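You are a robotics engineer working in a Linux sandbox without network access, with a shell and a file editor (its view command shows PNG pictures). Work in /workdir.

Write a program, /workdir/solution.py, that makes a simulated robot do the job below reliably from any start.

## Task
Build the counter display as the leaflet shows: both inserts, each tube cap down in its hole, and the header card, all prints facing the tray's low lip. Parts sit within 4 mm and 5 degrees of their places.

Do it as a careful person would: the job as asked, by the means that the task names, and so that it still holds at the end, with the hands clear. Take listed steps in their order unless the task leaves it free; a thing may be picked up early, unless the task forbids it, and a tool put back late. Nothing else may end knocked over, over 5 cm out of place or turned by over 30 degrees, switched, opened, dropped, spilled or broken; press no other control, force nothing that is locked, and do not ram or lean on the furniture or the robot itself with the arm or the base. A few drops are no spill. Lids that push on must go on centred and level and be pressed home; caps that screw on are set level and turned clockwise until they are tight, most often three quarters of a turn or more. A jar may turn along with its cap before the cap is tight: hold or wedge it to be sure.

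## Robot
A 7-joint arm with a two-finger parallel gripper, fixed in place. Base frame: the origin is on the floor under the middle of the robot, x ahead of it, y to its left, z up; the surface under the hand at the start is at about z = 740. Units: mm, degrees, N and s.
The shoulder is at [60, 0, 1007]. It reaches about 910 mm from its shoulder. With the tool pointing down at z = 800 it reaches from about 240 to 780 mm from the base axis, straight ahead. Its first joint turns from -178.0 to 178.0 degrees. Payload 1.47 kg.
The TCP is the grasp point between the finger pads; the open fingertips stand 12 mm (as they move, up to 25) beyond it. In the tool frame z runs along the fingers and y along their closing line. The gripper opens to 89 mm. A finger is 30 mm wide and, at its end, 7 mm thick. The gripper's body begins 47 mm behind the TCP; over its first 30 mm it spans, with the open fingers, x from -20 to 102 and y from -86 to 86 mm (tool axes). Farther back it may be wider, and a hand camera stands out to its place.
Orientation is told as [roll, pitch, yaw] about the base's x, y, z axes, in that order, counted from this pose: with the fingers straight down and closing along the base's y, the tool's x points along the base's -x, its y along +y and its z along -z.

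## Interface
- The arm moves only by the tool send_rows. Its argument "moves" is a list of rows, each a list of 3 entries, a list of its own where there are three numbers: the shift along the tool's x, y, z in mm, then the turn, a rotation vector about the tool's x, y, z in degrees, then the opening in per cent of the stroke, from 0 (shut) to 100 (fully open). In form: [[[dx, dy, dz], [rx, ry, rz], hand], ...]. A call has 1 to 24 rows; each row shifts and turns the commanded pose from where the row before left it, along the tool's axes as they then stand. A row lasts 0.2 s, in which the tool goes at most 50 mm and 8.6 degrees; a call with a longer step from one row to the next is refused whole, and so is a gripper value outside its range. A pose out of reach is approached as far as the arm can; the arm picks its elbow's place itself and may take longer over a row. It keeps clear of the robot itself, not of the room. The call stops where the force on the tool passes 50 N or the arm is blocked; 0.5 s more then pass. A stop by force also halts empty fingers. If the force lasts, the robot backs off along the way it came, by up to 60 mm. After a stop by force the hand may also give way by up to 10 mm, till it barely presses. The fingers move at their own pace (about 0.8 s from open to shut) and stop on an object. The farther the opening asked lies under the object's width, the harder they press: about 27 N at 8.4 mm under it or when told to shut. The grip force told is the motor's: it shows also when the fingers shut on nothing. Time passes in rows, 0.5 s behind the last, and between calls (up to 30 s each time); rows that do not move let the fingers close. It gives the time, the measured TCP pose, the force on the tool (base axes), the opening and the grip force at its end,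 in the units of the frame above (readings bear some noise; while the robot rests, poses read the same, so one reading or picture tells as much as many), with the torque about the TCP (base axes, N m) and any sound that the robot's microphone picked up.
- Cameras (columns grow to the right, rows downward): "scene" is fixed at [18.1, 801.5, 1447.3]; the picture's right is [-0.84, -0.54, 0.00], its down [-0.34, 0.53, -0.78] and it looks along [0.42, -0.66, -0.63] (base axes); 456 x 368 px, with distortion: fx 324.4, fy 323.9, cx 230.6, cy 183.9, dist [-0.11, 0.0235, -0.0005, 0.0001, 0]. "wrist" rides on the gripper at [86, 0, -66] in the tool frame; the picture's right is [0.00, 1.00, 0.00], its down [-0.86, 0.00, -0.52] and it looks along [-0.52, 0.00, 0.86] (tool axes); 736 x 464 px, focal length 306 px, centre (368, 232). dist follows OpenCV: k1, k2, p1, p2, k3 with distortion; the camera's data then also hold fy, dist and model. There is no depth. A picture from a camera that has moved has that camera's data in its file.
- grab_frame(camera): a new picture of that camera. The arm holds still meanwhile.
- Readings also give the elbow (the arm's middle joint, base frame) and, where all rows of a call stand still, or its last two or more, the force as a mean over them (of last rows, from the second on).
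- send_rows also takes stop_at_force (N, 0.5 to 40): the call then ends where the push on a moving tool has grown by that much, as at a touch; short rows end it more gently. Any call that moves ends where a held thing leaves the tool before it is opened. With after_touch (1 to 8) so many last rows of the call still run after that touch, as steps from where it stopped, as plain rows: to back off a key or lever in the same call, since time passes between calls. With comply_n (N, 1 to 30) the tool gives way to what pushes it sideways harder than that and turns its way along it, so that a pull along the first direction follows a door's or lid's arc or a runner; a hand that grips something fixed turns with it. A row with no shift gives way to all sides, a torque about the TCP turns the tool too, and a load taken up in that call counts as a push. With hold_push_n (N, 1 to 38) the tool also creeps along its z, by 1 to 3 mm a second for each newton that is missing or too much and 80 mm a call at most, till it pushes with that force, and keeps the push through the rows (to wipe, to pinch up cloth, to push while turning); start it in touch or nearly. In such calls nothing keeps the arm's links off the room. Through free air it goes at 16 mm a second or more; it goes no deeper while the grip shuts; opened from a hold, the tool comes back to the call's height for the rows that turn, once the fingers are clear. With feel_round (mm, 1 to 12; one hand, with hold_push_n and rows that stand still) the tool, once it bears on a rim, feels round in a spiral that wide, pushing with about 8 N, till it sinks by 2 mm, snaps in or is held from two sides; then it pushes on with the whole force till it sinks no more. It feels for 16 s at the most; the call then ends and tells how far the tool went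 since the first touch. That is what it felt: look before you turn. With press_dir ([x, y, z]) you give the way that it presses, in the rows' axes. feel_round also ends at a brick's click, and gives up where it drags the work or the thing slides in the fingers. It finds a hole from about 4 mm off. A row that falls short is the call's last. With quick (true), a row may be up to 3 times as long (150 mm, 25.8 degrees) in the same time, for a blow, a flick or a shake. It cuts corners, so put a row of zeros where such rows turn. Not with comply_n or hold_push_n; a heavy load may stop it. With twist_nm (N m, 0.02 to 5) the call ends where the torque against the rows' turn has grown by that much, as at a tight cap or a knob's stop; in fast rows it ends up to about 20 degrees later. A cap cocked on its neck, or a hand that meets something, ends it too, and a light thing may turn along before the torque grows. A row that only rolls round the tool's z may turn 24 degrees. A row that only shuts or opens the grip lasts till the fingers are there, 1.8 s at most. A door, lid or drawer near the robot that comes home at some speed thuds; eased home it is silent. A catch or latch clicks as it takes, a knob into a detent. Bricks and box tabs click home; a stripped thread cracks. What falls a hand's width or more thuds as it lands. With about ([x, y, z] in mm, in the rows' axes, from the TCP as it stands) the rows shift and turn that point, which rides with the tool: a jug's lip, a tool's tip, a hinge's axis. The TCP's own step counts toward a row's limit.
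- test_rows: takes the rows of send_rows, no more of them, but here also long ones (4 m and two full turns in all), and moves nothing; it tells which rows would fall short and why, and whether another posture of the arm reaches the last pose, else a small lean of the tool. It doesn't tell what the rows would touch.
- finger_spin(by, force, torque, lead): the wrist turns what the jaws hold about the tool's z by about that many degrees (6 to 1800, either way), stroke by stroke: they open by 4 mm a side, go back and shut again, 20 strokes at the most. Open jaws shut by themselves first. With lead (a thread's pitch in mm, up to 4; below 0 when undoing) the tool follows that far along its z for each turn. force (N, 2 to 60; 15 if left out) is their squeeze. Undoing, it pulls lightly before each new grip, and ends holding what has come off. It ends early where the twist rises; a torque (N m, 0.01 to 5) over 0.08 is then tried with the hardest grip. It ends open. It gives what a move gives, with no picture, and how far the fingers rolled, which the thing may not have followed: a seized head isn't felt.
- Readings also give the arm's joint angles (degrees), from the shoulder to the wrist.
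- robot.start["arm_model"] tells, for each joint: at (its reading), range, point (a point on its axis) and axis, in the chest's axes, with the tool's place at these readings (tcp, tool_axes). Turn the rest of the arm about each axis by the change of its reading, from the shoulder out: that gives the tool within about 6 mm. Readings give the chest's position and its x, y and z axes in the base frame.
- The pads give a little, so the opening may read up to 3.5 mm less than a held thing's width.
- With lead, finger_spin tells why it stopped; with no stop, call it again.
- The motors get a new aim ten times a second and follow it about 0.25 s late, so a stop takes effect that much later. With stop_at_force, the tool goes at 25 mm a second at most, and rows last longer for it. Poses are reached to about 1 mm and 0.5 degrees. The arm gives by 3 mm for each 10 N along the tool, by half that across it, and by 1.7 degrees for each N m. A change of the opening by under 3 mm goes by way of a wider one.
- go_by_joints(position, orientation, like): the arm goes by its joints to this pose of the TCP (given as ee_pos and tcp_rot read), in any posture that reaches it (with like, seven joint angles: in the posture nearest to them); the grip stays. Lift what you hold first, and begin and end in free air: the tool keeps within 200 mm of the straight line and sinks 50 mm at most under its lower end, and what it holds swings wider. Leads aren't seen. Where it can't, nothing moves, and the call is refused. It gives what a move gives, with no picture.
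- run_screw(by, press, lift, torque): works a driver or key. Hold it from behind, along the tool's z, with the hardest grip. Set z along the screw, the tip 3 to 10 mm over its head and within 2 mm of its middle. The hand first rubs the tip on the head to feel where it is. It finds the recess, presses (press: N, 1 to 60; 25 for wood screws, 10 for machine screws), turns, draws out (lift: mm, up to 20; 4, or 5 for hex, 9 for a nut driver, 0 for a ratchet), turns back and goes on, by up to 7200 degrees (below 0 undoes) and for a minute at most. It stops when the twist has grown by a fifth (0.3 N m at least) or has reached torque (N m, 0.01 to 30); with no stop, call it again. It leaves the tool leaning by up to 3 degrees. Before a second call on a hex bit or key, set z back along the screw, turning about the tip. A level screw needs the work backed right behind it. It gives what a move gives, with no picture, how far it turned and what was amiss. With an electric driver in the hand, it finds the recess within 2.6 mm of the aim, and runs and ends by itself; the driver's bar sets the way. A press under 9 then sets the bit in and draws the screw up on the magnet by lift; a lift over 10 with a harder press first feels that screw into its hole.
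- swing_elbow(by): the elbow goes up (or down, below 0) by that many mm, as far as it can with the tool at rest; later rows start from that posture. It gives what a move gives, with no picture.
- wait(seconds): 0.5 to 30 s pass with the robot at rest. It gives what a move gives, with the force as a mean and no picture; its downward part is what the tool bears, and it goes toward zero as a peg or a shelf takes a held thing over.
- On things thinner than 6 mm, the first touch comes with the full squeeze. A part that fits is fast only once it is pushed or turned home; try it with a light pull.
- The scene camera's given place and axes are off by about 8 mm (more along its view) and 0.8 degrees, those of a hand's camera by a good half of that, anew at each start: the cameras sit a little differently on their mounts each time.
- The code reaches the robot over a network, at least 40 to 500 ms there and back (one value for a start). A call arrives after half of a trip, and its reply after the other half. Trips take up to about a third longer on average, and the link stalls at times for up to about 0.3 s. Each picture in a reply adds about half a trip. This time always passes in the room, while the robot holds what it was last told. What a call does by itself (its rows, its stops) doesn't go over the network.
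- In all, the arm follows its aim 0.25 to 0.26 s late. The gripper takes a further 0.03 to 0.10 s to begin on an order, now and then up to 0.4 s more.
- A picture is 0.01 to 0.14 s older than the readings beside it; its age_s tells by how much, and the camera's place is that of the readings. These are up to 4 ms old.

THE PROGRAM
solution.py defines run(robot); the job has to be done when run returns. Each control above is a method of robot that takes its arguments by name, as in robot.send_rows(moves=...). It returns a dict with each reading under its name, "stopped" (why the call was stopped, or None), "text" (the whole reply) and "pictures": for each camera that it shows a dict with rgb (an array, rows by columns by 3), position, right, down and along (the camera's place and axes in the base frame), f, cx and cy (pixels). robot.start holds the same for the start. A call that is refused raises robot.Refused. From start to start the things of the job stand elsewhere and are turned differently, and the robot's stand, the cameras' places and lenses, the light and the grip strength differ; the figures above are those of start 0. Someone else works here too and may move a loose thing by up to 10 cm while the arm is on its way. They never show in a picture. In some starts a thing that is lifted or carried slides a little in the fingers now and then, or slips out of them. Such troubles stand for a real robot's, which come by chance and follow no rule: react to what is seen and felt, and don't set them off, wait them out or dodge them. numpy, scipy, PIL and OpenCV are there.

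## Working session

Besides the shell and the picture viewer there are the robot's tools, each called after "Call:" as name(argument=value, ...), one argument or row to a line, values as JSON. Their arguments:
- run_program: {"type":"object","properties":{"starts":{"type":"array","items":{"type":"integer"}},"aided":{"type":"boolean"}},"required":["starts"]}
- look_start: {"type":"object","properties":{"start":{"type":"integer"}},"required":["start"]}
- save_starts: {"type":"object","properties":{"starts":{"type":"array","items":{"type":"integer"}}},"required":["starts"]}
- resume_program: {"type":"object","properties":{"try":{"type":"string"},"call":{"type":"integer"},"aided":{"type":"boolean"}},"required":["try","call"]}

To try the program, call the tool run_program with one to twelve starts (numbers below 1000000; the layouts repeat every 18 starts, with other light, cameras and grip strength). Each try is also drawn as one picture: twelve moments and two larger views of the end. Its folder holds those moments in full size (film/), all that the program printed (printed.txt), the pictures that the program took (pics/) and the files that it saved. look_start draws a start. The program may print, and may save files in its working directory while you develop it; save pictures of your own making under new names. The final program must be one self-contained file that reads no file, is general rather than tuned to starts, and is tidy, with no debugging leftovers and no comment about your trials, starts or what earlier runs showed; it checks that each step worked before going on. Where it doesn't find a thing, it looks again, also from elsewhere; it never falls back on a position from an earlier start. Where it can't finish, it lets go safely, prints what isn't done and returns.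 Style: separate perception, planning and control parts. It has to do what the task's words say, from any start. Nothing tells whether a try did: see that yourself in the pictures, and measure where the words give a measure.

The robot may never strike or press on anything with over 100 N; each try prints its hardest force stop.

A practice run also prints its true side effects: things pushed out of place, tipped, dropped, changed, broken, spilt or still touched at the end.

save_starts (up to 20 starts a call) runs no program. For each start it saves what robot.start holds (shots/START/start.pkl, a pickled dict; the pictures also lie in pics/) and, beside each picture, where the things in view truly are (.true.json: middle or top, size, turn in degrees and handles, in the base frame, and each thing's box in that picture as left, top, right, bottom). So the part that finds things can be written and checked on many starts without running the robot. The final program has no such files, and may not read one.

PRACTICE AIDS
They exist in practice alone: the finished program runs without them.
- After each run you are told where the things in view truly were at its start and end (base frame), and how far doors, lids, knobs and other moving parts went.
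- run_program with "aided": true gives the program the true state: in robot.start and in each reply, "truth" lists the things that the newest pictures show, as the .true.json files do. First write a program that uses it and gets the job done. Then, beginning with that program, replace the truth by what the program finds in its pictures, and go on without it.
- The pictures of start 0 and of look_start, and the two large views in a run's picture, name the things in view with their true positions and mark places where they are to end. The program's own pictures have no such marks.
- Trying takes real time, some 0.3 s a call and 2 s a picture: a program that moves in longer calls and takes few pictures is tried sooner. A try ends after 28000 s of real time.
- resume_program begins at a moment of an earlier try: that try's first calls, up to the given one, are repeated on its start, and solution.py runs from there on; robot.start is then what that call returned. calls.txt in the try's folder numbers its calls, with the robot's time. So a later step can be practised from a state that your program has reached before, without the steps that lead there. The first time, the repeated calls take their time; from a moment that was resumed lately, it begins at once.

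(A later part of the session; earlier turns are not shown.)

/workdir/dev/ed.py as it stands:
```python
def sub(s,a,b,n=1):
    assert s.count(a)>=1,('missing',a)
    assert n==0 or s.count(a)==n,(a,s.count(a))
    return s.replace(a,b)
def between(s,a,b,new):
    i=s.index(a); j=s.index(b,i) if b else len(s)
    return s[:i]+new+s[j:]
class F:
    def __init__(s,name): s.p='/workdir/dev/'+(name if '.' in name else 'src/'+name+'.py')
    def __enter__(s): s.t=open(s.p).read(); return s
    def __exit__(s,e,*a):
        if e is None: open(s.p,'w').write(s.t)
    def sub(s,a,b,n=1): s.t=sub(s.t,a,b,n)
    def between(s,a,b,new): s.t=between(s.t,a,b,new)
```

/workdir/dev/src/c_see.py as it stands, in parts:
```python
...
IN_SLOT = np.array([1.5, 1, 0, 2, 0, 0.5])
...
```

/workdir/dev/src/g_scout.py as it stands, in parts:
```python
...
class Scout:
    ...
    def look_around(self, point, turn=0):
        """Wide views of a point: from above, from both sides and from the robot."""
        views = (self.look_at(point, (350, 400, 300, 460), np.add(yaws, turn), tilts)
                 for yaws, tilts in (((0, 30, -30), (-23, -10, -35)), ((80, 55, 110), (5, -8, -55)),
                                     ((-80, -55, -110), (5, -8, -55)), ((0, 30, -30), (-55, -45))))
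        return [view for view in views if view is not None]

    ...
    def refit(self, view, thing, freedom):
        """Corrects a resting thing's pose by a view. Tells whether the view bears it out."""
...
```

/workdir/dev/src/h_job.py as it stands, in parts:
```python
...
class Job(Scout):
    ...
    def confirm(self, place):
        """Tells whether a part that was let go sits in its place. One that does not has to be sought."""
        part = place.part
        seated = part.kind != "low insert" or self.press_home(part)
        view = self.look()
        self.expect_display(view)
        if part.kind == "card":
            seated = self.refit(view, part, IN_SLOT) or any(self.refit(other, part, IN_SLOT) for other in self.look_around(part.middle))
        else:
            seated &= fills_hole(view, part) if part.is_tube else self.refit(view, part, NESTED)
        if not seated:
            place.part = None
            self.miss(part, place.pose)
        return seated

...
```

```bash
cd /workdir && python3 - <<'E'
exec(open('/workdir/dev/ed.py').read())
with F('h_job') as f:
    f.sub("""            seated = self.refit(view, part, IN_SLOT) or any(self.refit(other, part, IN_SLOT) for other in self.look_around(part.middle))
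""","""            seated = (self.refit(view, part, IN_SLOT)
                      or sum(self.refit(other, part, IN_SLOT) for other in self.look_around(part.middle)) > 1)
""")
E
for s in 124 125 129; do awk '/=== FILL 10/{p=1} p' runs/044_start$s/log.txt | grep -v display | uniq -f2 | cut -c1-170 | head -30; echo; done
```

```text
 622   949 === FILL 10 card [ 0.  58.7  4. ]
 627   955   refit p079 low insert False 0.50 moved [0. 0. 0.] err [0.9 1.1 0.3 0.2] tilt 0
 632   962 STRAIGHTEN cream tube err [ 0.  -0.   0.3  0.5] tilt 0
 642   973 STRAIGHTEN cream tube err [-0.4  0.8  0.3  0.4] tilt 0
 642   973 take card upright [ 684.3 -211.6  848.2] -> built [676.   32.9 844.3] top cost 30/0/8
 647   983   refit p081 card True 0.74 moved [-0.4 -0.2  0.1] err [-0.2 -0.8  0.2  0.4] tilt 2
 653   989   hold p082 True 0.76 [-0.   0.1  0.   0.1  0.  -0. ] err [-0.3 -0.7  0.5  0.3] tilt 2 w 3.0
 654   990   took w 3.0
 655   995    SOUND ['heard: thud']
 656   996 === CARDDROP 16 25 [ 648.3   24.7 1151.4]
 658   997   fell [([634.0, -9.0, 870.0], 3.0, 21)] block [ 687.2 -210.7  757.3] tray [679.3 -25.7 759.3]
 658   997   TROUBLE the arm was stopped
 660  1000 FIND card [648.5  21.2 848.2]
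 677  1026   refit p087 tall insert False 0.11 moved [0. 0. 0.] err [-0.1  2.7  0.3  0.6] tilt 0
 677  1026   refit p087 low insert False 0.38 moved [0. 0. 0.] err [-0.   3.1  0.3  0.1] tilt 0
 677  1026   find_card p087 4
 677  1026   found True askew [634.3  -8.3 869.7] hd 3 err [ 0.3  0.7 -0.3  0.4] tilt 21
 677  1026 take card askew [634.3  -8.3 869.7] -> askew [554.9 207.9 809.6] top cost 10/0/47
 689  1058   hold p089 True 0.49 [ 0.3  0.2  0.   0.1  0.  -0. ] err [-0.1 -0.1  0.4  0.4] tilt 21 w 2.8
 689  1058   took w 2.8
 689  1058   TROUBLE there is no free way for the arm
Stopped: could not place the card: there is no free way for the arm. Not done: card.
 711  1441   TROUBLE there is no free way for the arm
 735  1874    stop: stopped in row 4: the force on the [656.4, 30.8, 965.1] [0.0, -0.2, 0.4] [-0.05, 0.02, -0.03] w 2.8

 525   876 === FILL 10 card [ 0.  58.7  4. ]
 525   876 take card upright [ 721.8 -268.4  848.3] -> built [543.   96.2 844.4] top cost 22/3/49
 531   892   refit p065 card True 0.90 moved [-0.4 -0.3  0. ] err [-0.6  0.2  0.3 -0.3] tilt 2
 537   899   hold p066 True 0.87 [ 0.  -0.2  0.  -0.  -0.   0. ] err [-0.5 -0.   0.9 -0.2] tilt 2 w 2.7
 538   901   took w 2.7
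 540   905 === CARDDROP 5 21 [ 616.8 -103.5 1104.7]
 542   906   fell [([751.0, -86.0, 741.0], -46.0, 90)] block [ 724.4 -266.7  757.4] tray [533.4  38.3 759.4]
 542   906   TROUBLE the arm was stopped
 544   910 FIND card [ 614.5 -106.1  848.3]
 561   942   find_card p071 4
 561   942   found True askew [751.9 -86.7 740.9] hd -46 err [ 0.9 -0.7 -0.1  0.2] tilt 90
 571   974 STRAIGHTEN green tube err [ 0.2 -0.5  0.4  0.1] tilt 0
Stopped: there is no card that can be found and taken. Not done: card.

 518   849 === FILL 10 card [ 0.  58.7  4. ]
 518   849 take card upright [753.6 -16.4 848.4] -> built [681.4 230.3 844.5] top cost 22/10/7
 524   865   refit p063 card True 0.91 moved [-0.6  0.6 -0.1] err [0.3 0.2 0.4 0.2] tilt 2
 530   872   hold p064 True 0.91 [ 0.5 -0.5  0.  -0.1 -0.  -0. ] err [-0.1  0.1  0.7  0.1] tilt 2 w 2.9
 531   873   took w 2.9
 533   877 === CARDDROP 6 9 [ 693.6  193.9 1010.6]
 535   878   fell [([686.0, 144.0, 831.0], -87.0, 25)] block [756.9 -17.  757.5] tray [624.  218.3 759.5]
 535   878   TROUBLE the arm was stopped
 539   882   TROUBLE the tray is not where it was
 540   884 FIND tray [624.  218.3 759.5]
 557   915   found True upright [624.3 218.5 759.5] hd -78 err [ 0.3  0.5  0.5 -0.2] tilt 0
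 559   926   refit p071 card False 0.05 moved [0. 0. 0.] err [-4.6 85.1 13.5  8.8] tilt 25
 577   958   refit p075 card False 0.10 moved [0. 0. 0.] err [-4.6 85.1 13.5  8.8] tilt 25
 577   958   refit p075 card False 0.03 moved [0. 0. 0.] err [-4.6 85.1 13.5  8.8] tilt 25
 577   958   refit p075 card False 0.02 moved [0. 0. 0.] err [-4.6 85.1 13.5  8.8] tilt 25
 577   958   confirm False None
 577   958 FIND card [677.8 228.7 848.4]
 595   993   find_card p079 4
 595   993   found True askew [685.9 144.  831.5] hd 93 err [  -0.1   -0.     0.5 -179.5] tilt 25
 595   993 DRAG card [685.9 144.  831.5] hd 93 at [722.2  90.9 781.8] way [-189.7 -225.9    0. ] turn -55
 599  1014    stop: stopped in row 7: the force on the [722.3, 90.8, 804.8] [0.5, 0.3, 0.4] [0.04, 0.0, 0.02] w 65.4
 600  1020   SHORT 33 [np.float64(183.0), np.float64(174.0), np.float64(165.0), np.float64(157.0), np.float64(148.0), np.float64(140.0), np.float64(131.0), np.float64(122
ee_pos: [584.8, -73.9, 766.1]
tcp_rot: [-0.2, 0.3, 142.8]
wrist_force: [-0.4, 0.3, -0.5]
torque: [0.01, -0.02, -0.01]
width: 65.4
joint angles: [1.6, 28.7, -9.9, 114.7, 8.0, 36.9, 23.7]
elbow: [243.9, -2.3, 1239.4]
joints allow a turn about the tool's z of: [180.0, -24
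```

```bash
cd /workdir && cat dev/src/e_plan.py | sed -n 1,400p
```

```text
# ======================================================================================
# Planning
# ======================================================================================

FINGERS_DOWN = np.diag([1.0, -1, -1, 1])
CAMERA_AT, CAMERA_SLANT = np.array([86.0, 0, -66]), 31.0
FINGER_HALF_WIDTH, STROKE = 15.0, 89.0
TRAVEL_MARGIN, TABLE_MARGIN, DRAG = 16.0, 24.0, 50.0
CARD_TIP, CARD_LEAN, OVERHANG = 3.0, 50.0, 45.0


def hand(at, yaw, tilt=0.0):
    """A tool pose with the camera on the side of the azimuth yaw; tilt swings the fingers away from that side."""
    return frame(at, yaw, tilt) @ FINGERS_DOWN


def fingertip(width):
    """How far the fingertips stand beyond the TCP at an opening."""
    return np.sqrt(55 ** 2 - (width / 2 - 8.84) ** 2) - 30.04


def hand_balls(width):
    """Balls (x, y, z, radius) in the tool's axes that cover the hand."""
    tip, pad = fingertip(width), width / 2
    finger = [*[(x, pad + y, tip - z, 0) for x in both(FINGER_HALF_WIDTH) for y in (0, 7) for z in (0, 11)],
              *[(x, pad + 3.5, tip - z, 3.5) for x in (-8, 0, 8) for z in (3.5, 11)],
              *[(x, pad + 6.5, tip - z, 7) for x in both(9) for z in (22, 33)],
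              *[(x, pad + 12, tip - 45, 12) for x in both(8)], (0, pad + 25, tip - 63, 20), (0, pad / 2 + 36, -77, 23),
              (0, 18, -102, 40), (-49, 15, -100, 18), (-49, 15, -128, 18)]
    body = [(0, 0, -135, 45), (95, 0, -76, 30), (60, 0, -88, 27), (55, 0, -125, 27),
            (0, 0, -175, 48), (0, 0, -215, 52), (0, 0, -250, 55)]
    return np.r_[finger, np.multiply(finger, (1, -1, 1, 1)), body]


def part_balls(thing):
    """Balls (x, y, z, radius) in a part's axes that mark out its surface."""
    if thing.is_tube:
        heights = np.linspace(CAP_RADIUS, TUBE_LENGTH - 2, 8)
        return np.r_[[(side * (x - r), 0, z, r + 0.5) for x, r, z in zip(*tube_section(heights), heights) for side in (-1, 1)],
                     np.c_[circle(CAP_RADIUS, (0, 0, 0), 6), np.zeros(6)]]
    low, high = thing.shape.corners.min(0), thing.shape.corners.max(0)
    points = lattice(*[np.linspace(a, b, int((b - a) / 18) + 2) if b - a > 5 else [0] for a, b in zip(low, high)])
    return np.c_[points, np.full(len(points), CARD_THICKNESS / 2 * (thing.kind == "card"))]


def gaps(points, boxes):
    """The distance from each point to the nearest box; below zero inside one."""
    into, half = boxes
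    flat = points.reshape(-1, 3)
    low, high = flat.min(0), flat.max(0)
    near = np.linalg.norm(np.maximum(np.abs(placed(into, (low + high)[None] / 2)[:, 0]) - half, 0), axis=1)
    near = near < np.linalg.norm(high - low) / 2 + 130
    beyond = np.abs(placed(into[near], flat)) - half[near, None]
    distance = np.linalg.norm(np.maximum(beyond, 0), axis=-1) + np.minimum(beyond.max(-1), 0)
    return distance.min(0, initial=130).reshape(points.shape[:-1])


def cheapest_path(costs, free):
    """The nodes on the cheapest way from node 0 to node 1, or None. A leg is only checked once it lies on such a way."""
    checked = set()
    for _ in range(600):
        before = dijkstra(costs, indices=1, return_predecessors=True)[1]
        path = [0]
        while path[-1] > 1 or len(path) == 1:
            path.append(before[path[-1]])
        if path[-1] < 0:
            return None
        legs = list(zip(path, path[1:]))
        blocked = [leg for leg in legs if leg not in checked and not free(*leg)]
        if not blocked:
            return path
        checked.update(legs)
        for a, b in blocked:
            costs[a, b] = costs[b, a] = 0
    return None


class Kinematics:
    """The arm's joints, with the elbow up and the third joint at zero wherever a posture is chosen."""

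    POINTS = np.array([(0, 0, 0), (0, 0, 0), (0, 0, 293), (52.5, 0, 293), (-25, 0, 635.5), (-25, 0, 635.5),
                       (-101, 0, 732.5)])
    TOOL = frame((-101, 0, 882.3), yaw=180)
    WRIST_HOUSING = POINTS[5] + [(0, -38, 0), (0, -38, -55), (0, -20, -110)]
    LOW = np.array([-165, -108, -1, 30, -150, 12, -166])
    HIGH = np.array([165, 110, 1, 168, 150, 165, 166])
    SWEEP = np.array([10, 10, 6, 8, 5, 5, 2.5])

    def __init__(self, shoulder):
        self.shoulder = np.asarray(shoulder, float)

    def forward(self, joints):
        """The tool poses, and the middles of balls that cover the forearm, for rows of joint angles."""
        joints = np.radians(np.atleast_2d(joints))
        chain, links = frame(self.shoulder), []
        for index, point in enumerate(self.POINTS):
            links.append(chain)
            a, b = (0, 1) if index % 2 == 0 else (2, 0)
            turn = np.tile(np.eye(4), (len(joints), 1, 1))
            turn[:, a, a] = turn[:, b, b] = np.cos(joints[:, index])
            turn[:, b, a] = np.sin(joints[:, index])
            turn[:, a, b] = -turn[:, b, a]
            turn[:, :3, 3] = point - turn[:, :3, :3] @ point
            chain = chain @ turn
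        elbow, wrist = (placed(links[index], self.POINTS[index, None]) for index in (3, 5))
        forearm = elbow + np.linspace(0.4, 1, 4)[:, None] * (wrist - elbow)
        return chain @ self.TOOL, np.concatenate([forearm, placed(links[5], self.WRIST_HOUSING)], axis=1)

    def posture(self, pose, like=None):
        """Joint angles that reach a pose, nearest to some others; None where there are none."""
        last = np.radians(np.arange(-168, 169, 1.5))
        cos, sin = np.cos(last)[:, None], np.sin(last)[:, None]
        along = pose[:3, 2]
        offset, hinge = sin * pose[:3, 1] - cos * pose[:3, 0], -sin * pose[:3, 0] - cos * pose[:3, 1]
        wrist = pose[:3, 3] - 246.8 * along + 76 * offset - self.shoulder
        upper, fore = np.hypot(52.5, 293), np.hypot(77.5, 342.5)
        upper_slant, fore_slant = np.arctan2(52.5, 293), np.arctan2(77.5, 342.5)
        stretch = ((wrist ** 2).sum(1) - upper ** 2 - fore ** 2) / (2 * upper * fore)
        bend = np.arccos(np.clip(stretch, -1, 1))
        base = np.arctan2(wrist[:, 1], wrist[:, 0])
        lift = (np.arctan2(np.hypot(wrist[:, 0], wrist[:, 1]), wrist[:, 2]) - upper_slant
                - np.arctan2(fore * np.sin(bend), upper + fore * np.cos(bend)))
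        elbow = bend + upper_slant + fore_slant
        forearm = np.c_[np.sin(lift + elbow) * np.cos(base), np.sin(lift + elbow) * np.sin(base), np.cos(lift + elbow)]
        side = np.c_[-np.sin(base), np.cos(base), 0 * base]
        roll = np.arctan2(-(hinge * np.cross(side, forearm)).sum(1), (hinge * side).sum(1))
        pitch = np.arctan2(-(offset * forearm).sum(1), forearm @ along)
        angles = np.degrees(np.c_[base, lift, 0 * base, elbow, roll, pitch, last])
        skew = (forearm * hinge).sum(1)
        found = [angles[i] + skew[i] / (skew[i] - skew[i + 1]) * wrapped(angles[i + 1] - angles[i])
                 for i in np.nonzero((skew[:-1] < 0) != (skew[1:] < 0))[0]]
        found = [joints for joints in found if (joints >= self.LOW).all() and (joints <= self.HIGH).all()]
        like = np.array([0, 0, 0, 90, 0, 90, 0]) if like is None else like
        return min(found, key=lambda joints: self.travel(joints, like), default=None)

    def travel(self, start, end):
        """About how far the hand sweeps between two postures."""
        return np.linalg.norm((np.asarray(start) - end) * self.SWEEP, axis=-1)

    def between(self, start, end, step):
        return np.linspace(start, end, int(self.travel(start, end) / step) + 2)

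    def azimuth(self, point):
        return np.degrees(np.arctan2(*(point[:2] - self.shoulder[:2])[::-1]))

    def outward(self, point):
        return unit((point - self.shoulder) * (1, 1, 0))


class Space:
    """The free room for the arm with one opening and one load among some things."""

    def __init__(self, kinematics, table, things, width, load=None, hold=None):
        self.kinematics, self.table = kinematics, table
        base, stand = (inverse(frame(kinematics.shoulder - below * UP)) for below in (107, 367))
        into, half = solids(things)
        self.boxes = np.r_[into, [base, stand]], np.r_[half, [(70, 70, 170), (130, 230, 100)]]
        self.balls = hand_balls(width)
        if load is not None:
            balls = part_balls(load)
            self.balls = np.r_[self.balls, np.c_[placed(hold, balls[:, :3]), balls[:, 3]]]

    def clearance(self, joints, table_margin=0.0):
        """For rows of joint angles, the least distance to the things or to a level over the table."""
        poses, forearm = self.kinematics.forward(joints)
        points = np.concatenate([placed(poses, self.balls[:, :3]), forearm], axis=1)
        radii = np.r_[self.balls[:, 3], np.full(forearm.shape[1], 60)]
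        return (np.minimum(gaps(points, self.boxes), points[..., 2] - self.table - table_margin) - radii).min(1)

    def route(self, start, goal):
        """Postures that lead freely and low from one to another, or None.

        Short legs are seldom blocked, so a way of short legs is sought first, and then its corners are cut.
        """
        ends = np.array([start, goal])
        path = self._shortest(ends, TRAVEL_MARGIN)
        for margin, extra in ((TRAVEL_MARGIN, 0), (TRAVEL_MARGIN, 150), (TRAVEL_MARGIN / 2, 300)) if path is None else ():
            path = self._shortest(np.array([*ends, *self._vias(start, goal, extra)]), margin, power=2)
            if path is not None:
                return self._shortest(np.r_[ends, path[1:-1]], margin)
        return path

    def _vias(self, start, goal, extra):
        """Postures above and nearer than the direct way, and some more at random around it."""
        kinematics, chance = self.kinematics, np.random.default_rng(extra)
        swings = (0, 1, 0, 0, 0, 0, 0) * np.array([[4], [8], [13]]) if extra else []
        vias = [start + share * (goal - start) - swing for share in (0, 0.5, 1) for swing in swings]
        offsets = [(share, back, 0, up) for share in (0, 0.33, 0.67, 1) for back in (0, 70, 160)
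                   for up in (0, 25, 55, 95, 140, 200, 270)]
        offsets += list(chance.uniform((0, -120, -150, 0), (1, 220, 150, 220), (extra, 4)))
        for share, back, aside, up in offsets:
            joints = start + share * (goal - start)
            pose = kinematics.forward(joints)[0][0]
            out = kinematics.outward(pose[:3, 3])
            via = kinematics.posture(shifted(pose, np.cross((0, 0, 1), out) * aside - out * back + (0, 0, up)), joints)
            if via is not None:
                vias += [via] + [np.r_[via[:6], end[6]] for end in (start, goal) if abs(end[6] - via[6]) > 30]
        return vias

    def _shortest(self, nodes, margin, power=1):
        """The shortest free way from the first node to the second; the margin may taper toward both."""
        kinematics = self.kinematics
        ends = kinematics.forward(nodes[:2])[0][:, :3, 3]
        tight = self.clearance(nodes[:2], TABLE_MARGIN) - 2

        def free(joints):
            away = np.linalg.norm(kinematics.forward(joints)[0][:, None, :3, 3] - ends, axis=-1)
            taper = np.minimum(tight + 0.5 * away, np.maximum(tight, 0) + 0.08 * away)
            return self.clearance(joints, TABLE_MARGIN) >= np.minimum(margin, taper.min(1))

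        nodes = nodes[np.r_[True, True, free(nodes)[2:]]]
        heights = kinematics.forward(nodes)[0][:, 2, 3]
        costs = (kinematics.travel(nodes[:, None], nodes[None]) + 60 + 0.4 * np.abs(heights[:, None] - heights)) ** power
        path = cheapest_path(costs, lambda a, b: free(kinematics.between(nodes[a], nodes[b], 16)).all())
        return None if path is None else nodes[path]


@dataclass
class Grasp:
    """How the hand takes a part: by its "top", by its "flanks", or "anyhow".

    hold is the part's pose in the tool's axes; the pads align a thin part with them.
    first_hold is what it was before the part slid.
    """
    pose: np.ndarray
    hold: np.ndarray
    width: float
    opening: float
    release: float
    cost: float
    style: str = "top"

    def __post_init__(self):
        self.first_hold = self.hold


@dataclass
class Station:
    """A tool pose at a part, the posture before it from which a straight line leads there, and the way on.

    Fingers that drag a thing along that way have an opening, and may turn.
    """
    pose: np.ndarray
    way: np.ndarray
    before: np.ndarray
    cost: float
    opening: float = 0.0
    turn: float = 0.0


@dataclass
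class Move:
    """The way of a part from where it rests, its origin, to a target."""
    thing: Thing
    origin: Thing
    grasp: Grasp
    pick: Station
    target: Thing
    put: Station

    @property
    def cost(self):
        return self.grasp.cost + self.pick.cost + self.put.cost


def top_grasp(thing, side, along, tilt, lean, depth, widths, cost):
    """A grasp over the top of an upright part, across its thickness.

    side: the azimuth of the camera in the part's axes; along: how far toward it the fingers are;
    tilt: within the part's plane; lean: out of it; widths: the part's, before taking, after letting go
    """
    pinch = frame((0, 0, thing.shape.corners[:, 2].max() - depth), side) @ frame((along, 0, 0))
    tool = hand((0, 0, 0), 0, tilt) @ frame((0, 0, -fingertip(widths[0])))
    leaning = pinch @ frame(roll=lean) @ tool
    cost += 0.4 * abs(along) + 1.5 * abs(tilt) + 6 * abs(lean)
    return Grasp(thing.pose @ leaning, inverse(leaning if thing.kind in INSERT_HEIGHTS else pinch @ tool), *widths, cost)


def insert_grasps(insert, firm):
    """Grasps of an insert; the firm ones are upright, near the middle and shallow enough for the tray."""

    def widths(lean):
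        width = INSERT_WIDTH + 0.22 * abs(lean)
        return width, width + 17, width + 13

    depth = 17 if insert.kind == "tall insert" else 11
    if firm:
        return [top_grasp(insert, side, along, 0, 0, depth, widths(0), 0) for side in (0, 180) for along in (0, 20, -20, 40, -40)]
    return [top_grasp(insert, side, along, tilt, lean, 15, widths(lean), 0) for side in (0, 180)
            for along in (0, 30, -30, 60, -60) for tilt in (0, 20, -20, 35, -35) for lean in (0, 6, -6, 12, -12, 18, -18)]


def leading_corner(hold):
    """The held card's lower corner on the camera's side, in the tool's axes; its x points out of the card's end."""
    return hold @ frame(yaw=180 * (hold[0, 0] < 0)) @ frame((CARD_WIDTH / 2, 0, 0))


def tipped(pose, hold, angle):
    """A tool pose turned about the held card's leading corner, so that the other corner rises."""
    corner = leading_corner(hold)
    return pose @ corner @ frame(pitch=angle) @ inverse(corner)


def card_grasp(card, side, along, tilt, lean):
    """A grasp of the card's top. If the hand leans out of the card's plane, the card swings into line as it is lifted."""
    return top_grasp(card, side, along, tilt, lean, 22, (CARD_THICKNESS, 30 + 0.25 * abs(lean) * card.is_fallen_card, 22), 0)


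def card_grasps(card):
    """Grasps of the card; those from which the camera sees the near edge from top to bottom come first."""
    leans = range(-40, 41, 10) if card.is_fallen_card else range(-15, 16, 3)
    grasps = [card_grasp(card, side, along, tilt, lean) for side in (0, 180) for along in (25, 45, 65, 0, -30, -60)
              for tilt in (0, 8, -8, 15, -15, 30, -30, 45, -45) for lean in leans]
    for grasp in grasps:
        corner = leading_corner(grasp.hold)
        sight = corner[:3, 3] - CAMERA_AT
        grasp.cost += 60 * (sight @ corner[:3, 0] > -12 or sight[0] > 0.05 * sight[2])
    return grasps


def crimp_grasps(tube, best_side):
    return [top_grasp(tube, side, 0, tilt, 0, 16, (5, 30, 22), 80 * (side != best_side))
            for side in (0, 180) for tilt in (0, 12, -12)]


def flank_grasp(tube, table, side, tilt, along, lean, cost):
    """A grasp of a lying tube by its flanks, with the fingers' lowest corner just over the table.

    side: 0 puts the camera over the crimp; along: how far from the tube's middle toward the crimp;
    tilt: over the tube's axis; lean: across it
    """
    axis = tube.pose[:3, 2]
    level = frame((*tube.middle[:2], table + 1.5), np.degrees(np.arctan2(axis[1], axis[0])))
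    width = 2 * tube_section(TUBE_LENGTH / 2 + along)[0]
    opening = width + (12 if lean else 16)
    heel = np.copysign(FINGER_HALF_WIDTH, tilt)
    reach = FINGER_HALF_WIDTH * (1 if side == 0 else -1) - heel
    pose = (level @ frame((along, 0, 0), side)
            @ frame((-reach * np.cos(np.radians(tilt)), 0, (opening / 2 + 7) * np.sin(np.radians(abs(lean)))), roll=lean)
            @ hand((0, 0, 0), 0, tilt) @ frame((-heel, 0, -fingertip(width))))
    return Grasp(pose, inverse(pose) @ tube.pose, width, opening, opening + 4, cost, "flanks")


def raising_grasps(tube, table):
    """Grasps from which a lying tube can be stood on its cap: the hand leans over the crimp."""
    return [flank_grasp(tube, table, 0, tilt, along, 0, 1.5 * (27 - tilt) + along)
            for tilt in (27, 21, 15, 9) for along in (2, 12)]


def shifting_grasps(tube, table, leans=(0, 10, -10)):
    """Grasps with which a lying tube can be laid elsewhere; they lean only where the tube is round."""
    return [flank_grasp(tube, table, side, tilt, along, lean, abs(tilt) + abs(along - 2) + 8 * abs(lean))
            for side in (0, 180) for tilt in (0, 15, -15, 30, -30, -45) for along in (2, -15, -30)
            for lean in leans if along == -30 or not lean]


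def loose_grasps(tube):
    """Grasps across the axis of a tube, however it rests; upright ones, where the tube is round, come first."""
    grasps = []
    for yaw, slant in [(0, 0), *itertools.product(range(0, 360, 30), (15, 30, 45, 60))]:
        approach = -frame(yaw=yaw, pitch=slant)[:3, 2]
        if abs(approach @ tube.pose[:3, 2]) > 0.95:
            continue
        for side, height, depth in itertools.product((1, -1), (12, 25, 45, 70, 88), (10, 6)):
            across = side * unit(np.cross(approach, tube.pose[:3, 2]))
            width, widest = (2 * np.linalg.norm(tube_section(height + np.array(both(span))).T * (across @ tube.pose[:3, :2]),
                                                axis=1).max() for span in (10, 25))
            pose = frame(placed(tube.pose, np.array([[0, 0, height]]))[0] + (depth - fingertip(width)) * approach)
            pose[:3, :3] = np.c_[np.cross(across, approach), across, approach]
            hold = inverse(pose) @ tube.pose
            if placed(hold, tube.shape.corners)[:, 2].min() > -40:
                cost = slant + 0.6 * abs(height - 25) + 5 * (10 - depth)
                grasps.append(Grasp(pose, hold, width, widest + 12, widest + 20, cost, "anyhow"))
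    return grasps


class Planner:
    """Chooses grasps, places to set things down, and places to look from."""

    def __init__(self, kinematics, eye, things):
        self.kinematics, self.eye, self.things = kinematics, eye, things
        self.ground = self.brink = None

    def mark_ground(self):
        """Takes the area among the things, as they stand now, as the part of the table that may be used."""
        feet = np.vstack([placed(thing.pose, thing.shape.corners) for thing in self.things])
        self.ground = cv2.convexHull(feet[feet[:, 2] < self.eye.table + 60, :2].astype(np.float32))

    def space(self, width, load=None, hold=None, without=()):
        things = [thing for thing in self.things if thing not in without and thing.rest != "held"]
        return Space(self.kinematics, self.eye.table, things, width, load, hold)

    def outer_end(self, pose):
        """0 where a pose's x axis points away from the robot, else 180."""
        return 0 if pose[:3, 0] @ self.kinematics.outward(pose[:3, 3]) > 0 else 180

    def next_move(self, thing, goals):
        """The first move on a thing's way to one of its goals, or None where there is no way. A card without goals is laid aside."""
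        if thing.kind == "card":
            return self._move(thing, thing, card_grasps(thing), goals or self.spots(thing))
```

```bash
cd /workdir && cat dev/src/e_plan.py | sed -n '401,$p'; cat dev/src/f_control.py
```

```text
        if not thing.is_tube:
            def direct(insert):
                return self._move(thing, insert, insert_grasps(insert, True), goals)

            return (direct(thing) or self._move(thing, thing, insert_grasps(thing, False), self.spots(thing), direct)
                    or self._move(thing, thing, insert_grasps(thing, False), goals))
        if thing.rest == "askew":
            grasps = crimp_grasps(thing, self.outer_end(thing.pose)) if thing.pose[2, 2] > 0.85 else []
            return self._move(thing, thing, grasps, self.spots(thing)) or self._move(thing, thing, loose_grasps(thing), self.spots(thing))
        side = self.outer_end(goals[0][1].pose)

        def plant(tube):
            return self._move(thing, tube, crimp_grasps(tube, side), goals)

        def stand(tube):
            return self._move(thing, tube, raising_grasps(tube, self.eye.table), self.spots(thing, tube, True), plant)

        def shift(grasps):
            return self._move(thing, thing, grasps, self.spots(thing, standing=not lying), stand if lying else plant)

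        lying = thing.rest == "lying"
        if lying:
            return stand(thing) or shift(shifting_grasps(thing, self.eye.table))
        return plant(thing) or shift(crimp_grasps(thing, side)) or shift(loose_grasps(thing))

    def clearing_move(self, tube, display):
        """The move that lays a tube elsewhere if the parts of the display would leave no room to take it."""
        later = Planner(self.kinematics, self.eye, self.things + display)
        later.ground, table = self.ground, self.eye.table

        def stand(lying):
            return later._move(tube, lying, raising_grasps(lying, table), later.spots(tube, lying, True), enough=1)

        if tube.rest != "lying" or any(later.pick_station(tube, tube, grasp, spare=3)
                                       for grasp in raising_grasps(tube, table) + shifting_grasps(tube, table, [0])):
            return None
        return self._move(tube, tube, shifting_grasps(tube, table), later.spots(tube), stand)

    def redirected(self, move, targets):
        """A move, whose thing is in the hand, with the first of some targets that can be reached; or None."""
        for _, target in targets:
            put = self.put_station(move.thing, target, move.grasp)
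            if put is not None:
                return replace(move, target=target, put=put)
        return None

    def resting_places(self, move):
        """Where a held thing can be let go other than in the display, the best first."""
        if move.thing.kind != "card" or move.origin.is_fallen_card:
            if move.thing.is_tube and move.target.rest in ("upright", "built"):
                yield from self.spots(move.thing, standing=True)
            yield from self.spots(move.thing, move.origin)
        yield 0, move.origin

    def _move(self, real, thing, grasps, targets, onward=None, enough=4):
        """The best of the first few moves that bring a thing to a target from which it can go on."""
        picks = ((grasp, self.pick_station(real, thing, grasp)) for grasp in sorted(grasps, key=lambda grasp: grasp.cost))
        picks = (pick for pick in picks if pick[1] is not None)
        picks = list(itertools.islice(picks, 4 if onward or thing.rest == "lying" else None))
        moves = []
        for extra, target in targets if picks else ():
            own = [Move(real, thing.at(thing.pose), grasp, pick, target, put) for grasp, pick in picks
                   if (put := self.put_station(real, target, grasp)) is not None]
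            after = onward(target) if own and onward else None
            if own and (onward is None or after is not None):
                for move in own:
                    move.put.cost += extra + 0.03 * self.kinematics.travel(move.pick.before, move.put.before)
                    move.put.cost += after.cost if after else 0
                moves.append(min(own, key=lambda move: move.cost))
            if len(moves) >= enough:
                break
        return min(moves, key=lambda move: move.cost, default=None)

    def pick_station(self, real, thing, grasp, spare=0.0):
        if thing.is_fallen_card:
            return self.scooping(real, thing, grasp)
        rise = 34 if thing.kind == "card" else 45 if grasp.style == "top" else 70
        way = -rise * grasp.pose[:3, 2] if grasp.style == "anyhow" else rise * UP
        return self.station(grasp.pose, [way], self.space(grasp.opening + 2 * spare, without=[real]))

    def scooping(self, real, card, grasp):
        """The station at which a fallen card is taken, or None. Beyond the table's edge a finger may go below its top."""
        things = [thing for thing in (*self.things, self.brink) if thing not in (real, None)]
        space = Space(self.kinematics, self.eye.table - 35 * (self.brink is not None), things, grasp.opening)
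        lowest = placed(grasp.pose @ grasp.hold, card.shape.corners)[:, 2].min()
        return self.station(grasp.pose, [-60 * grasp.pose[:3, 2], (self.eye.table + 45 - lowest) * UP], space, least=3)

    def put_station(self, real, target, grasp):
        pose = target.pose @ inverse(grasp.first_hold if target.rest in ("lying", "askew") else grasp.hold)
        if target.rest != "built":
            away = [-55 * pose[:3, 2] + (0, 0, 20)] if grasp.style != "top" and target.rest == "upright" else []
            return self.station(pose, [(0, 0, 45)] + away, self.space(max(grasp.opening, grasp.release), without=[real]))
        space = self.space(grasp.release, without=[real])
        if target.kind == "low insert":
            return self.parting(real, pose, grasp) and self.station(raised(pose, 36), [(0, 0, 30)], space)
        rise = {"card": 66, "tall insert": 52}.get(target.kind, HOLE_DEPTH + 22)
        station = self.station(pose, [(0, 0, rise)], space, least=0.5)
        if station is None or target.kind != "card":
            return station
        entry = self.station(raised(tipped(pose, grasp.hold, CARD_TIP + 1), TRAY_RIM - TRAY_FLOOR), [10 * UP], space)
        return entry and replace(station, cost=station.cost + entry.cost)

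    def parting(self, insert, pose, grasp):
        """The station at which the low insert is let go, for the tool pose that would put it in its place; or None.

        No finger fits between the inserts. The rear one stays over the tall insert, and the low one is
        tipped forward, as far as the arm can reach, to bring its front edge down to the tray's lip.
        """
        tray = next(thing for thing in self.things if thing.kind == "tray")
        edge = tray.pose @ frame((0, INSERT_PLACES[insert.kind] + INSERT_WIDTH / 2, TRAY_FLOOR))
        tips = lattice(both(FINGER_HALF_WIDTH), both(grasp.width / 2), [fingertip(grasp.width)])
        gripped, space = placed(inverse(grasp.hold), tips)[:, 2].min(), self.space(grasp.release, without=[insert])
        lifts = (frame((0, 0, INSERT_HEIGHTS["tall insert"] + 1 - gripped * np.cos(np.radians(tip))), roll=tip)
                 for tip in (16, 12, 8, 4, 0))
        stations = (self.station(edge @ lift @ inverse(edge) @ pose, [(0, 0, 42)], space, least=0.5) for lift in lifts)
        return next(filter(None, stations), None)

    def touch_station(self, point, yaw, opening, onward=(), without=()):
        """The station at which upright fingers touch a point, and can go on from there along some ways; or None."""
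        pose = hand(point + fingertip(opening) * UP, yaw)
        station = self.station(raised(pose, 3), [40 * UP, *onward], self.space(opening, without=without))
        return station and replace(station, pose=pose, opening=opening)

    def pinching(self, tube):
        """The station at which the fingers can close on a built tube's crimp, however that is turned; or None."""
        space = self.space(CRIMP_WIDTH + 6, without=[tube])
        grasps = sorted(crimp_grasps(tube, self.outer_end(tube.pose)), key=lambda grasp: grasp.cost)
        return next(filter(None, (self.station(grasp.pose, [30 * UP], space) for grasp in grasps)), None)

    def freeing(self, part, place):
        """The station from which a part that can't be taken is dragged to where it can be, or into its place; or None."""
        if part.is_tube:
            return self.dragging(part)
        if part.is_fallen_card:
            return self.brink and CardSlide(self, part).station()
        return self.easing(part, place) if part.rest == "askew" else None

    def dragging(self, tube):
        """The station from which shut fingers, pressed on a tube, drag it along its way into the open; or None."""
        balls = part_balls(tube)
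        outline, boxes = placed(tube.pose, balls[:, :3]), solids([thing for thing in self.things if thing is not tube])
        drags = []
        for way in circle(DRAG, (0, 0, 0), 16):
            room = (gaps(outline + np.linspace(0, 1, 6)[:, None, None] * way, boxes) - balls[:, 3]).min(1)
            inside = cv2.pointPolygonTest(self.ground, tuple((tube.middle + way)[:2]), True)
            if room.min() > min(room[0], 0) - 2 and inside > 0:
                drags.append((min(room[-1], 25) + 0.2 * min(inside, 60) + 0.1 * abs(way @ tube.pose[:3, 2]), way))
        along = np.degrees(np.arctan2(tube.pose[1, 2], tube.pose[0, 2]))
        stations = (self.touch_station(placed(tube.pose, np.array([[0, 0, height]]))[0] + tube_section(height)[1] * UP,
                                       along + turn, 0, [way], [tube])
                    for _, way in sorted(drags, key=lambda drag: -drag[0]) for height in (35, 12, 65) for turn in (0, 180, 90, -90))
        return next(filter(None, stations), None)

    def easing(self, insert, place):
        """The station from which shut fingers, pressed on an insert that is caught on a rim, slide it off into its place; or None."""
        top = placed(insert.pose, INSERT_HEIGHTS[insert.kind] * UP[None])[0]
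        downhill = unit(insert.pose[:3, 2] * (1, 1, 0))
        way = (place[:3, 3] - insert.middle) * (1, 1, 0) + 4 * downhill
        stations = (self.touch_station(top, heading(insert.pose) + turn, 0, [way], [insert]) for turn in (0, 180, 90, -90))
        return min(filter(None, stations), key=lambda station: station.cost, default=None)

    def station(self, pose, ways, space, least=1.0):
        """The station at a pose if straight lines from it along all the ways are free; the first is the way in."""
        joints = self.kinematics.posture(pose)
        ends = [] if joints is None else [self.kinematics.posture(shifted(pose, way), joints) for way in ways]
        if not ends or any(end is None or self.kinematics.travel(joints, end) > 450 for end in ends):
            return None
        clearance = space.clearance(np.vstack([np.linspace(joints, end, 5) for end in ends]))
        if clearance.min() < least or clearance[4] < 5:
            return None
        stretched, wound = 50 - min(joints[3], ends[0][3]), abs(joints[6]) - 140
        cost = 3 * max(0, 10 - clearance[1:].min()) + 2 * max(0, stretched) + max(0, wound)
        return Station(pose, np.array(ways[-1], float), ends[0], cost)

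    def spots(self, real, thing=None, standing=False):
        """Free places on the table for a thing, each with its cost, the best first.

        A tube that is askew is let go as it is; if on its narrow side, then rolled and a little higher, to topple it.
        The card is let go leaning back, so that it comes to lie with its print up.
        """
        thing, outline = thing or real, part_balls(real)[::2]
        if thing.kind == "card":
            thing = thing.at(frame(thing.middle, heading(thing.pose), roll=-CARD_LEAN), "askew")
            outline[:, :3] = placed(frame(roll=CARD_LEAN - 90), outline[:, :3])
        on_edge = thing.is_tube and abs(thing.pose[2, 0]) > 0.95
        thing = thing.at(thing.pose @ frame(yaw=22 * on_edge))
        low, high = self.ground.min(0)[0], self.ground.max(0)[0]
        places = lattice(np.arange(low[0], high[0], 25), np.arange(low[1], high[1], 25), [self.eye.table])
        reach = np.linalg.norm((places - self.kinematics.shoulder)[:, :2], axis=1)
        inside = np.array([cv2.pointPolygonTest(self.ground, tuple(place[:2]), True) for place in places])
        usable = (reach > 320) & (reach < 690) & (inside > 25)
        places, reach, inside = places[usable], reach[usable], inside[usable]
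        rest = "upright" if standing or thing.kind in INSERT_HEIGHTS else thing.rest
        lowest = placed(thing.pose, thing.shape.corners)[:, 2].min() - 4 - 16 * on_edge if rest == "askew" else self.eye.table
        lie = frame(yaw=heading(thing.pose)) if rest == "upright" else shifted(thing.pose, -np.r_[thing.middle[:2], lowest])
        boxes = solids([other for other in self.things if other is not real and other.rest != "held"])
        spots = []
        for yaw in range(-180, 180, 30):
            turned = frame(yaw=yaw) @ lie
            room = (gaps(places[:, None] + placed(turned, outline[:, :3]), boxes) - outline[:, 3]).min(1)
            cost = (0.12 * np.linalg.norm((places - thing.middle)[:, :2], axis=1) + 0.5 * np.maximum(0, 90 - room)
                    + 0.5 * np.maximum(0, 90 - inside) + 0.3 * np.maximum(0, reach - 600) + 0.05 * abs(yaw) * (not standing))
            spots += [(price, shifted(turned, place)) for price, place in zip(cost[room > 18], places[room > 18])]
        for price, pose in sorted(spots, key=lambda spot: spot[0])[:900]:
            yield price, thing.at(pose, rest)

    def looking(self, camera, yaw, tilt):
        """The tool pose that puts the camera at a point."""
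        pose = hand((0, 0, 0), yaw, tilt)
        return shifted(pose, camera - pose[:3, :3] @ CAMERA_AT)

    def survey_poses(self, turn=0.0):
        """Tool poses, above everything on the table, from which the camera sees all of it."""
        stops = ((45, 350, 0, -31), (42, 520, 0, -40), (10, 500, 0, -40), (-22, 480, 0, -40), (-25, 350, 0, -31),
                 (-10, 230, -80, -31), (10, 370, 0, -31))
        poses = []
        for azimuth, reach, yaw, tilt in stops:
            camera = frame(self.kinematics.shoulder * (1, 1, 0), azimuth + turn) @ (reach, 0, self.eye.table + 435, 1)
            poses.append(self.looking(camera[:3], azimuth + turn + yaw, tilt))
        return poses

    def vantage(self, space, point, distances, yaws, tilts):
        """The first free posture in which the camera has a point ahead, above the fingers in its picture."""
        return self.first_free(space, (self.looking(point - distance * hand((0, 0, 0), yaw, tilt + CAMERA_SLANT - 8)[:3, 2],
                                                    yaw, tilt)
                                       for distance, tilt, yaw in itertools.product(distances, tilts, yaws)))

    def first_free(self, space, poses):
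        """The posture for the first of some tool poses that is in easy reach and well clear of everything; or None."""
        for joints in map(self.kinematics.posture, poses):
            if joints is not None and joints[3] > 40 and space.clearance(joints, TABLE_MARGIN)[0] > TRAVEL_MARGIN + 8:
                return joints
        return None


class CardSlide:
    """The way along which fingers that press on a fallen card slide it till its top hangs over the table's edge.

    A stop is the x and y of the card's middle and the azimuth of its top. The card only turns with
    the fingers while it goes along, so a large turn takes several legs.
    """

    OPENING, LEG, TURN_PER_MM, ROOM, GRAZE = 66.0, 280.0, 0.28, 12.0, 7.0

    def __init__(self, planner, card):
        self.planner, self.card, self.table = planner, card, planner.eye.table
        self.start = np.r_[card.middle[:2], np.degrees(np.arctan2(card.pose[1, 2], card.pose[0, 2]))]
        into, half = solids([thing for thing in planner.things if thing is not card])
        self.boxes = frame(50 * UP) @ into, half + 50 * UP
        self.flat = frame(CARD_THICKNESS / 2 * UP, -90) @ card.shape.rests["askew"].pose
        self.points = part_balls(card)[:, :3]

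    def station(self):
        """The station for the first leg, or None."""
        anywhere = np.random.default_rng(0).uniform((150, -700, -180), (750, 700, 180), (2500, 3))
        ways = np.vstack([circle(length, (0, 0, 0), 36) for length in range(70, int(self.LEG), 50)])
        between = [stop for stop in (*anywhere, *(self.start + placed(frame(yaw=self.start[2]), ways))) if self._usable(stop)]
        for goal in itertools.islice(self._goals(), 4):
            stops = np.array([self.start, goal, *between])
            lengths, turns = np.linalg.norm(stops[:, None, :2] - stops[:, :2], axis=-1), np.abs(wrapped(stops[:, None, 2] - stops[:, 2]))
            turns[:, 0] -= 8
            costs = (lengths + self.LEG) * (lengths > 40) * (lengths < self.LEG) * (turns < self.TURN_PER_MM * lengths)
            path = cheapest_path(costs, lambda a, b: self._first_leg(stops[b]) if a == 0 else self._clear(stops[a], stops[b], self.flat))
            if path is not None:
                return self._first_leg(stops[path[1]])
        return None

    def _pose(self, stop):
        return frame((*stop[:2], self.table), stop[2])

    def _room(self, stops, lie):
        return gaps(placed(np.array([self._pose(stop) @ lie for stop in stops]), self.points), self.boxes).min(1)

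    def _inland(self, point):
        """Whether a point is well behind the table's edge, and not far to either side of the things."""
        brink, sides = self.planner.brink.pose, self.planner.ground[:, 0, 1]
        return (point[:2] - brink[:2, 3]) @ brink[:2, 1] > 40 and sides.min() - 50 < point[1] < sides.max() + 50

    def _usable(self, stop):
        return (300 < np.linalg.norm(stop[:2] - self.planner.kinematics.shoulder[:2]) < 690 and self._inland(stop)
                and self._room([stop], self.flat)[0] > 2 * self.ROOM)

    def _goals(self):
        """The stops at which the card can be taken with the camera on either side, the nearest first."""
        brink = self.planner.brink.pose
        middles = placed(brink, lattice(range(-1000, 1000, 40), [CARD_HEIGHT / 2 - OVERHANG], [0]))
        stops = [np.r_[middle[:2], heading(brink) - 90] for middle in middles]
        for stop in sorted(filter(self._usable, stops), key=lambda stop: np.linalg.norm((stop - self.start)[:2])):
            lying = self.card.at(self._pose(stop) @ self.flat)
            if all(self.planner.scooping(self.card, lying, card_grasp(lying, side, 45, 0, lean)) for side, lean in ((0, 30), (180, -30))):
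                yield stop

    def _clear(self, start, end, lie):
        """Whether a card that lies in some way keeps its distance from the things on a leg, or just grazes those that it is near."""
        room = self._room(np.linspace(start, np.r_[end[:2], start[2] + wrapped(end[2] - start[2])], 24), lie)
        return room.min() > (self.ROOM if room[0] > 2 * self.ROOM else min(room[0], 0) - self.GRAZE)

    def _first_leg(self, end):
        """The station from which the card goes to a stop, or None. The fingers press where the table bears it."""
        card, planner, turn = self.card, self.planner, wrapped(end[2] - self.start[2])
        if not self._clear(self.start, end, inverse(self._pose(self.start)) @ card.pose):
            return None
        points = placed(card.pose, lattice((0, -55, 55), [0], (100, 22, 178))) + CARD_THICKNESS / 2 * UP
        for point, there in zip(points, placed(self._pose(end) @ inverse(self._pose(self.start)), points)):
            if point[2] < max(self.table + 8, points[:, 2].min() + 3) and self._inland(point) and self._inland(there):
                tracks = ([planner.touch_station(point + share * (there - point), yaw + share * turn, self.OPENING, without=[card])
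                           for share in np.linspace(0, 1, 8)] for yaw in (self.start[2], self.start[2] + 180))
                rolls = [(max(abs(station.before[6]) for station in track), track[0]) for track in tracks if all(track)]
                roll, station = min(rolls, key=lambda entry: entry[0], default=(180, None))
                if roll < 150:
                    return replace(station, way=there - point, turn=turn)
        return None


@dataclass
class Place:
    """Where a part belongs: its pose in the axes of the part that bears it, and how far it sinks into that one."""
    kind: str
    base: Thing
    offset: np.ndarray
    depth: float
    part: Thing = None
    done: bool = False

    @property
    def pose(self):
        return self.base.pose @ self.offset

    def goals(self):
        turns = (0, 180) if self.kind in INSERT_HEIGHTS else (0,)
        return [(0, Thing(self.kind, self.pose @ frame(yaw=turn), "built")) for turn in turns]


def display_places(planner, tray, inserts):
    """The places in the leaflet's order. A row is filled from its inner end, so the camera sees the free holes."""
    places = [Place(kind, tray, frame((0, INSERT_PLACES[kind], TRAY_FLOOR)), TRAY_RIM - TRAY_FLOOR) for kind in INSERT_HEIGHTS]
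    for kind, colours in TUBE_ROWS.items():
        row = [Place(colour + " tube", inserts[kind], frame((x, 0, INSERT_HEIGHTS[kind] - HOLE_DEPTH)), HOLE_DEPTH)
               for colour, x in zip(colours, HOLE_XS)]
        places += row if planner.outer_end(tray.pose) == 0 else row[::-1]
    return places + [Place("card", tray, frame((0, SLOT_MIDDLE, TRAY_FLOOR)), TRAY_RIM - TRAY_FLOOR)]


def finished_display(planner, tray):
    """The inserts and the tubes as they will stand in the tray."""
    inserts = {kind: Thing(kind, tray.pose @ frame((0, y, TRAY_FLOOR))) for kind, y in INSERT_PLACES.items()}
    return [Thing(place.kind, place.pose, "built") for place in display_places(planner, tray, inserts)[:-1]]


# ======================================================================================
# Control
# ======================================================================================

TOOL_AT_ZERO = np.diag([-1.0, 1, -1, 1])
ROW_SHIFT, ROW_TURN, ROWS_PER_CALL = 42.0, 7.5, 24
TOUCH = 4.0


class Trouble(Exception):
    """A step did not go as planned."""


class Bump(Trouble):
    """The arm was stopped on a way that was taken to be free."""


class Unfinished(Exception):
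    """The job can't go on."""


class Arm:
    """Moves the tool and the fingers, and checks that they get there."""

    def __init__(self, robot):
        self.robot, self.reading = robot, robot.start
        self.aim, self.opening = self.pose, min(self.width, STROKE)

    @property
    def pose(self):
        roll, pitch, yaw = self.reading["tcp_rot"]
        return frame(self.reading["ee_pos"], yaw, pitch, roll) @ TOOL_AT_ZERO

    @property
    def joints(self):
        return np.array(self.reading["joint angles"], float)

    @property
    def width(self):
        return self.reading["width"]

    def rest(self):
        """Lets the arm come to rest, and gives the mean upward force on the tool."""
        self.reading = self.robot.wait(seconds=0.5)
        return self.reading["wrist_force"][2]

    def picture(self):
        self.rest()
        return self.robot.grab_frame(camera="wrist")["pictures"]["wrist"]

    def grip(self, opening):
        opening = float(np.clip(opening, 0, STROKE))
        if abs(opening - self.opening) > 0.5:
            self.opening = opening
            self._send([self.aim])

    def glide(self, goal):
        """Goes straight to a pose through free air."""
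        if not self._send(self._line(goal, ROW_SHIFT / 2)):
            raise Bump("the arm was stopped")

    def probe(self, goal, step=5.0, force=TOUCH):
        """Goes straight and slowly to a pose, or till the tool touches something. Gives the distance left."""
        self._send(self._line(goal, step), stop_at_force=force)
        return apart(self.pose, goal)[0] if self.reading["stopped"] or apart(self.pose, goal)[0] > 5 else 0.0

    def drag(self, way, turn):
        """Goes along a level way, and turns, while the upright fingers press lightly on what is under them."""
        self._send(self._line(shifted(self.aim, way) @ frame(yaw=-turn), 9), hold_push_n=TOUCH)
        self.aim = self.pose

    def follow(self, kinematics, route):
        """Leads the tool along the way that it takes when the joints go evenly from posture to posture."""
        poses = []
        for start, end in zip(route, route[1:]):
            marks = kinematics.forward(np.linspace(start, end, 13))[0]
            pace = max(max(shift / ROW_SHIFT, turn / ROW_TURN) for shift, turn in map(apart, marks, marks[1:]))
            count = int(12 * pace) + 1
            shares = np.r_[0.3, np.arange(1, count), count - 0.3, count] / count
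            poses += list(kinematics.forward(start + shares[:, None] * (end - start))[0])
        if not self._send([*self._line(poses[0], ROW_SHIFT), *poses[1:]]):
            raise Bump("the arm was stopped")
        self.settle(poses[-1], route[-1])

    def settle(self, goal, like=None):
        """Goes by the joints, which is more exact than by rows, to a pose that is near or in wide free air."""
        angles = Rotation.from_matrix((goal @ TOOL_AT_ZERO)[:3, :3]).as_euler("xyz", degrees=True)
        try:
            self.reading = self.robot.go_by_joints(position=goal[:3, 3].tolist(), orientation=angles.tolist(),
                                                   like=(self.joints if like is None else like).tolist())
        except self.robot.Refused:
            self.glide(goal)
            return
        self.aim = self.pose if self.reading["stopped"] else goal
        if self.reading["stopped"]:
            raise Bump("the arm was stopped")

    def pinpoint(self, goal, mark, within):
        """Settles at a pose till a mark that rides with the tool is within some distances, along its x and y, of its place.

        The distances grow a little with each try. Gives the mean upward force there.
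        """
        riding, correction = inverse(goal) @ mark, np.zeros(3)
        for slack in np.linspace(1, 2.2, 13):
            self.settle(shifted(goal, correction))
            force = self.rest()
            error = (mark - self.pose @ riding)[:3, 3]
            if (np.abs(error @ mark[:3, :2]) < np.multiply(within, slack)).all():
                break
            correction += 0.6 * error
        return force

    def _line(self, goal, step):
        twist = twist_between(self.aim, goal)
        count = int(max(np.linalg.norm(twist[:3]) / step, np.linalg.norm(twist[3:]) / ROW_TURN)) + 1
        return [self.aim @ twisted(twist * share / count) for share in range(1, count + 1)]

    def _send(self, poses, **options):
        """Sends the rows that lead through some poses. Tells whether the tool got to the last."""
        for first in range(0, len(poses), ROWS_PER_CALL):
            part = [self.aim, *poses[first:first + ROWS_PER_CALL]]
            rows = [[step[:3].tolist(), step[3:].tolist(), 100 * self.opening / STROKE]
                    for step in map(twist_between, part, part[1:])]
            self.reading = self.robot.send_rows(moves=rows, **options)
            distance, angle = apart(self.pose, part[-1])
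            if self.reading["stopped"] or distance > 8 or angle > 3:
                self.aim = self.pose
                return False
            self.aim = part[-1]
        return True
```

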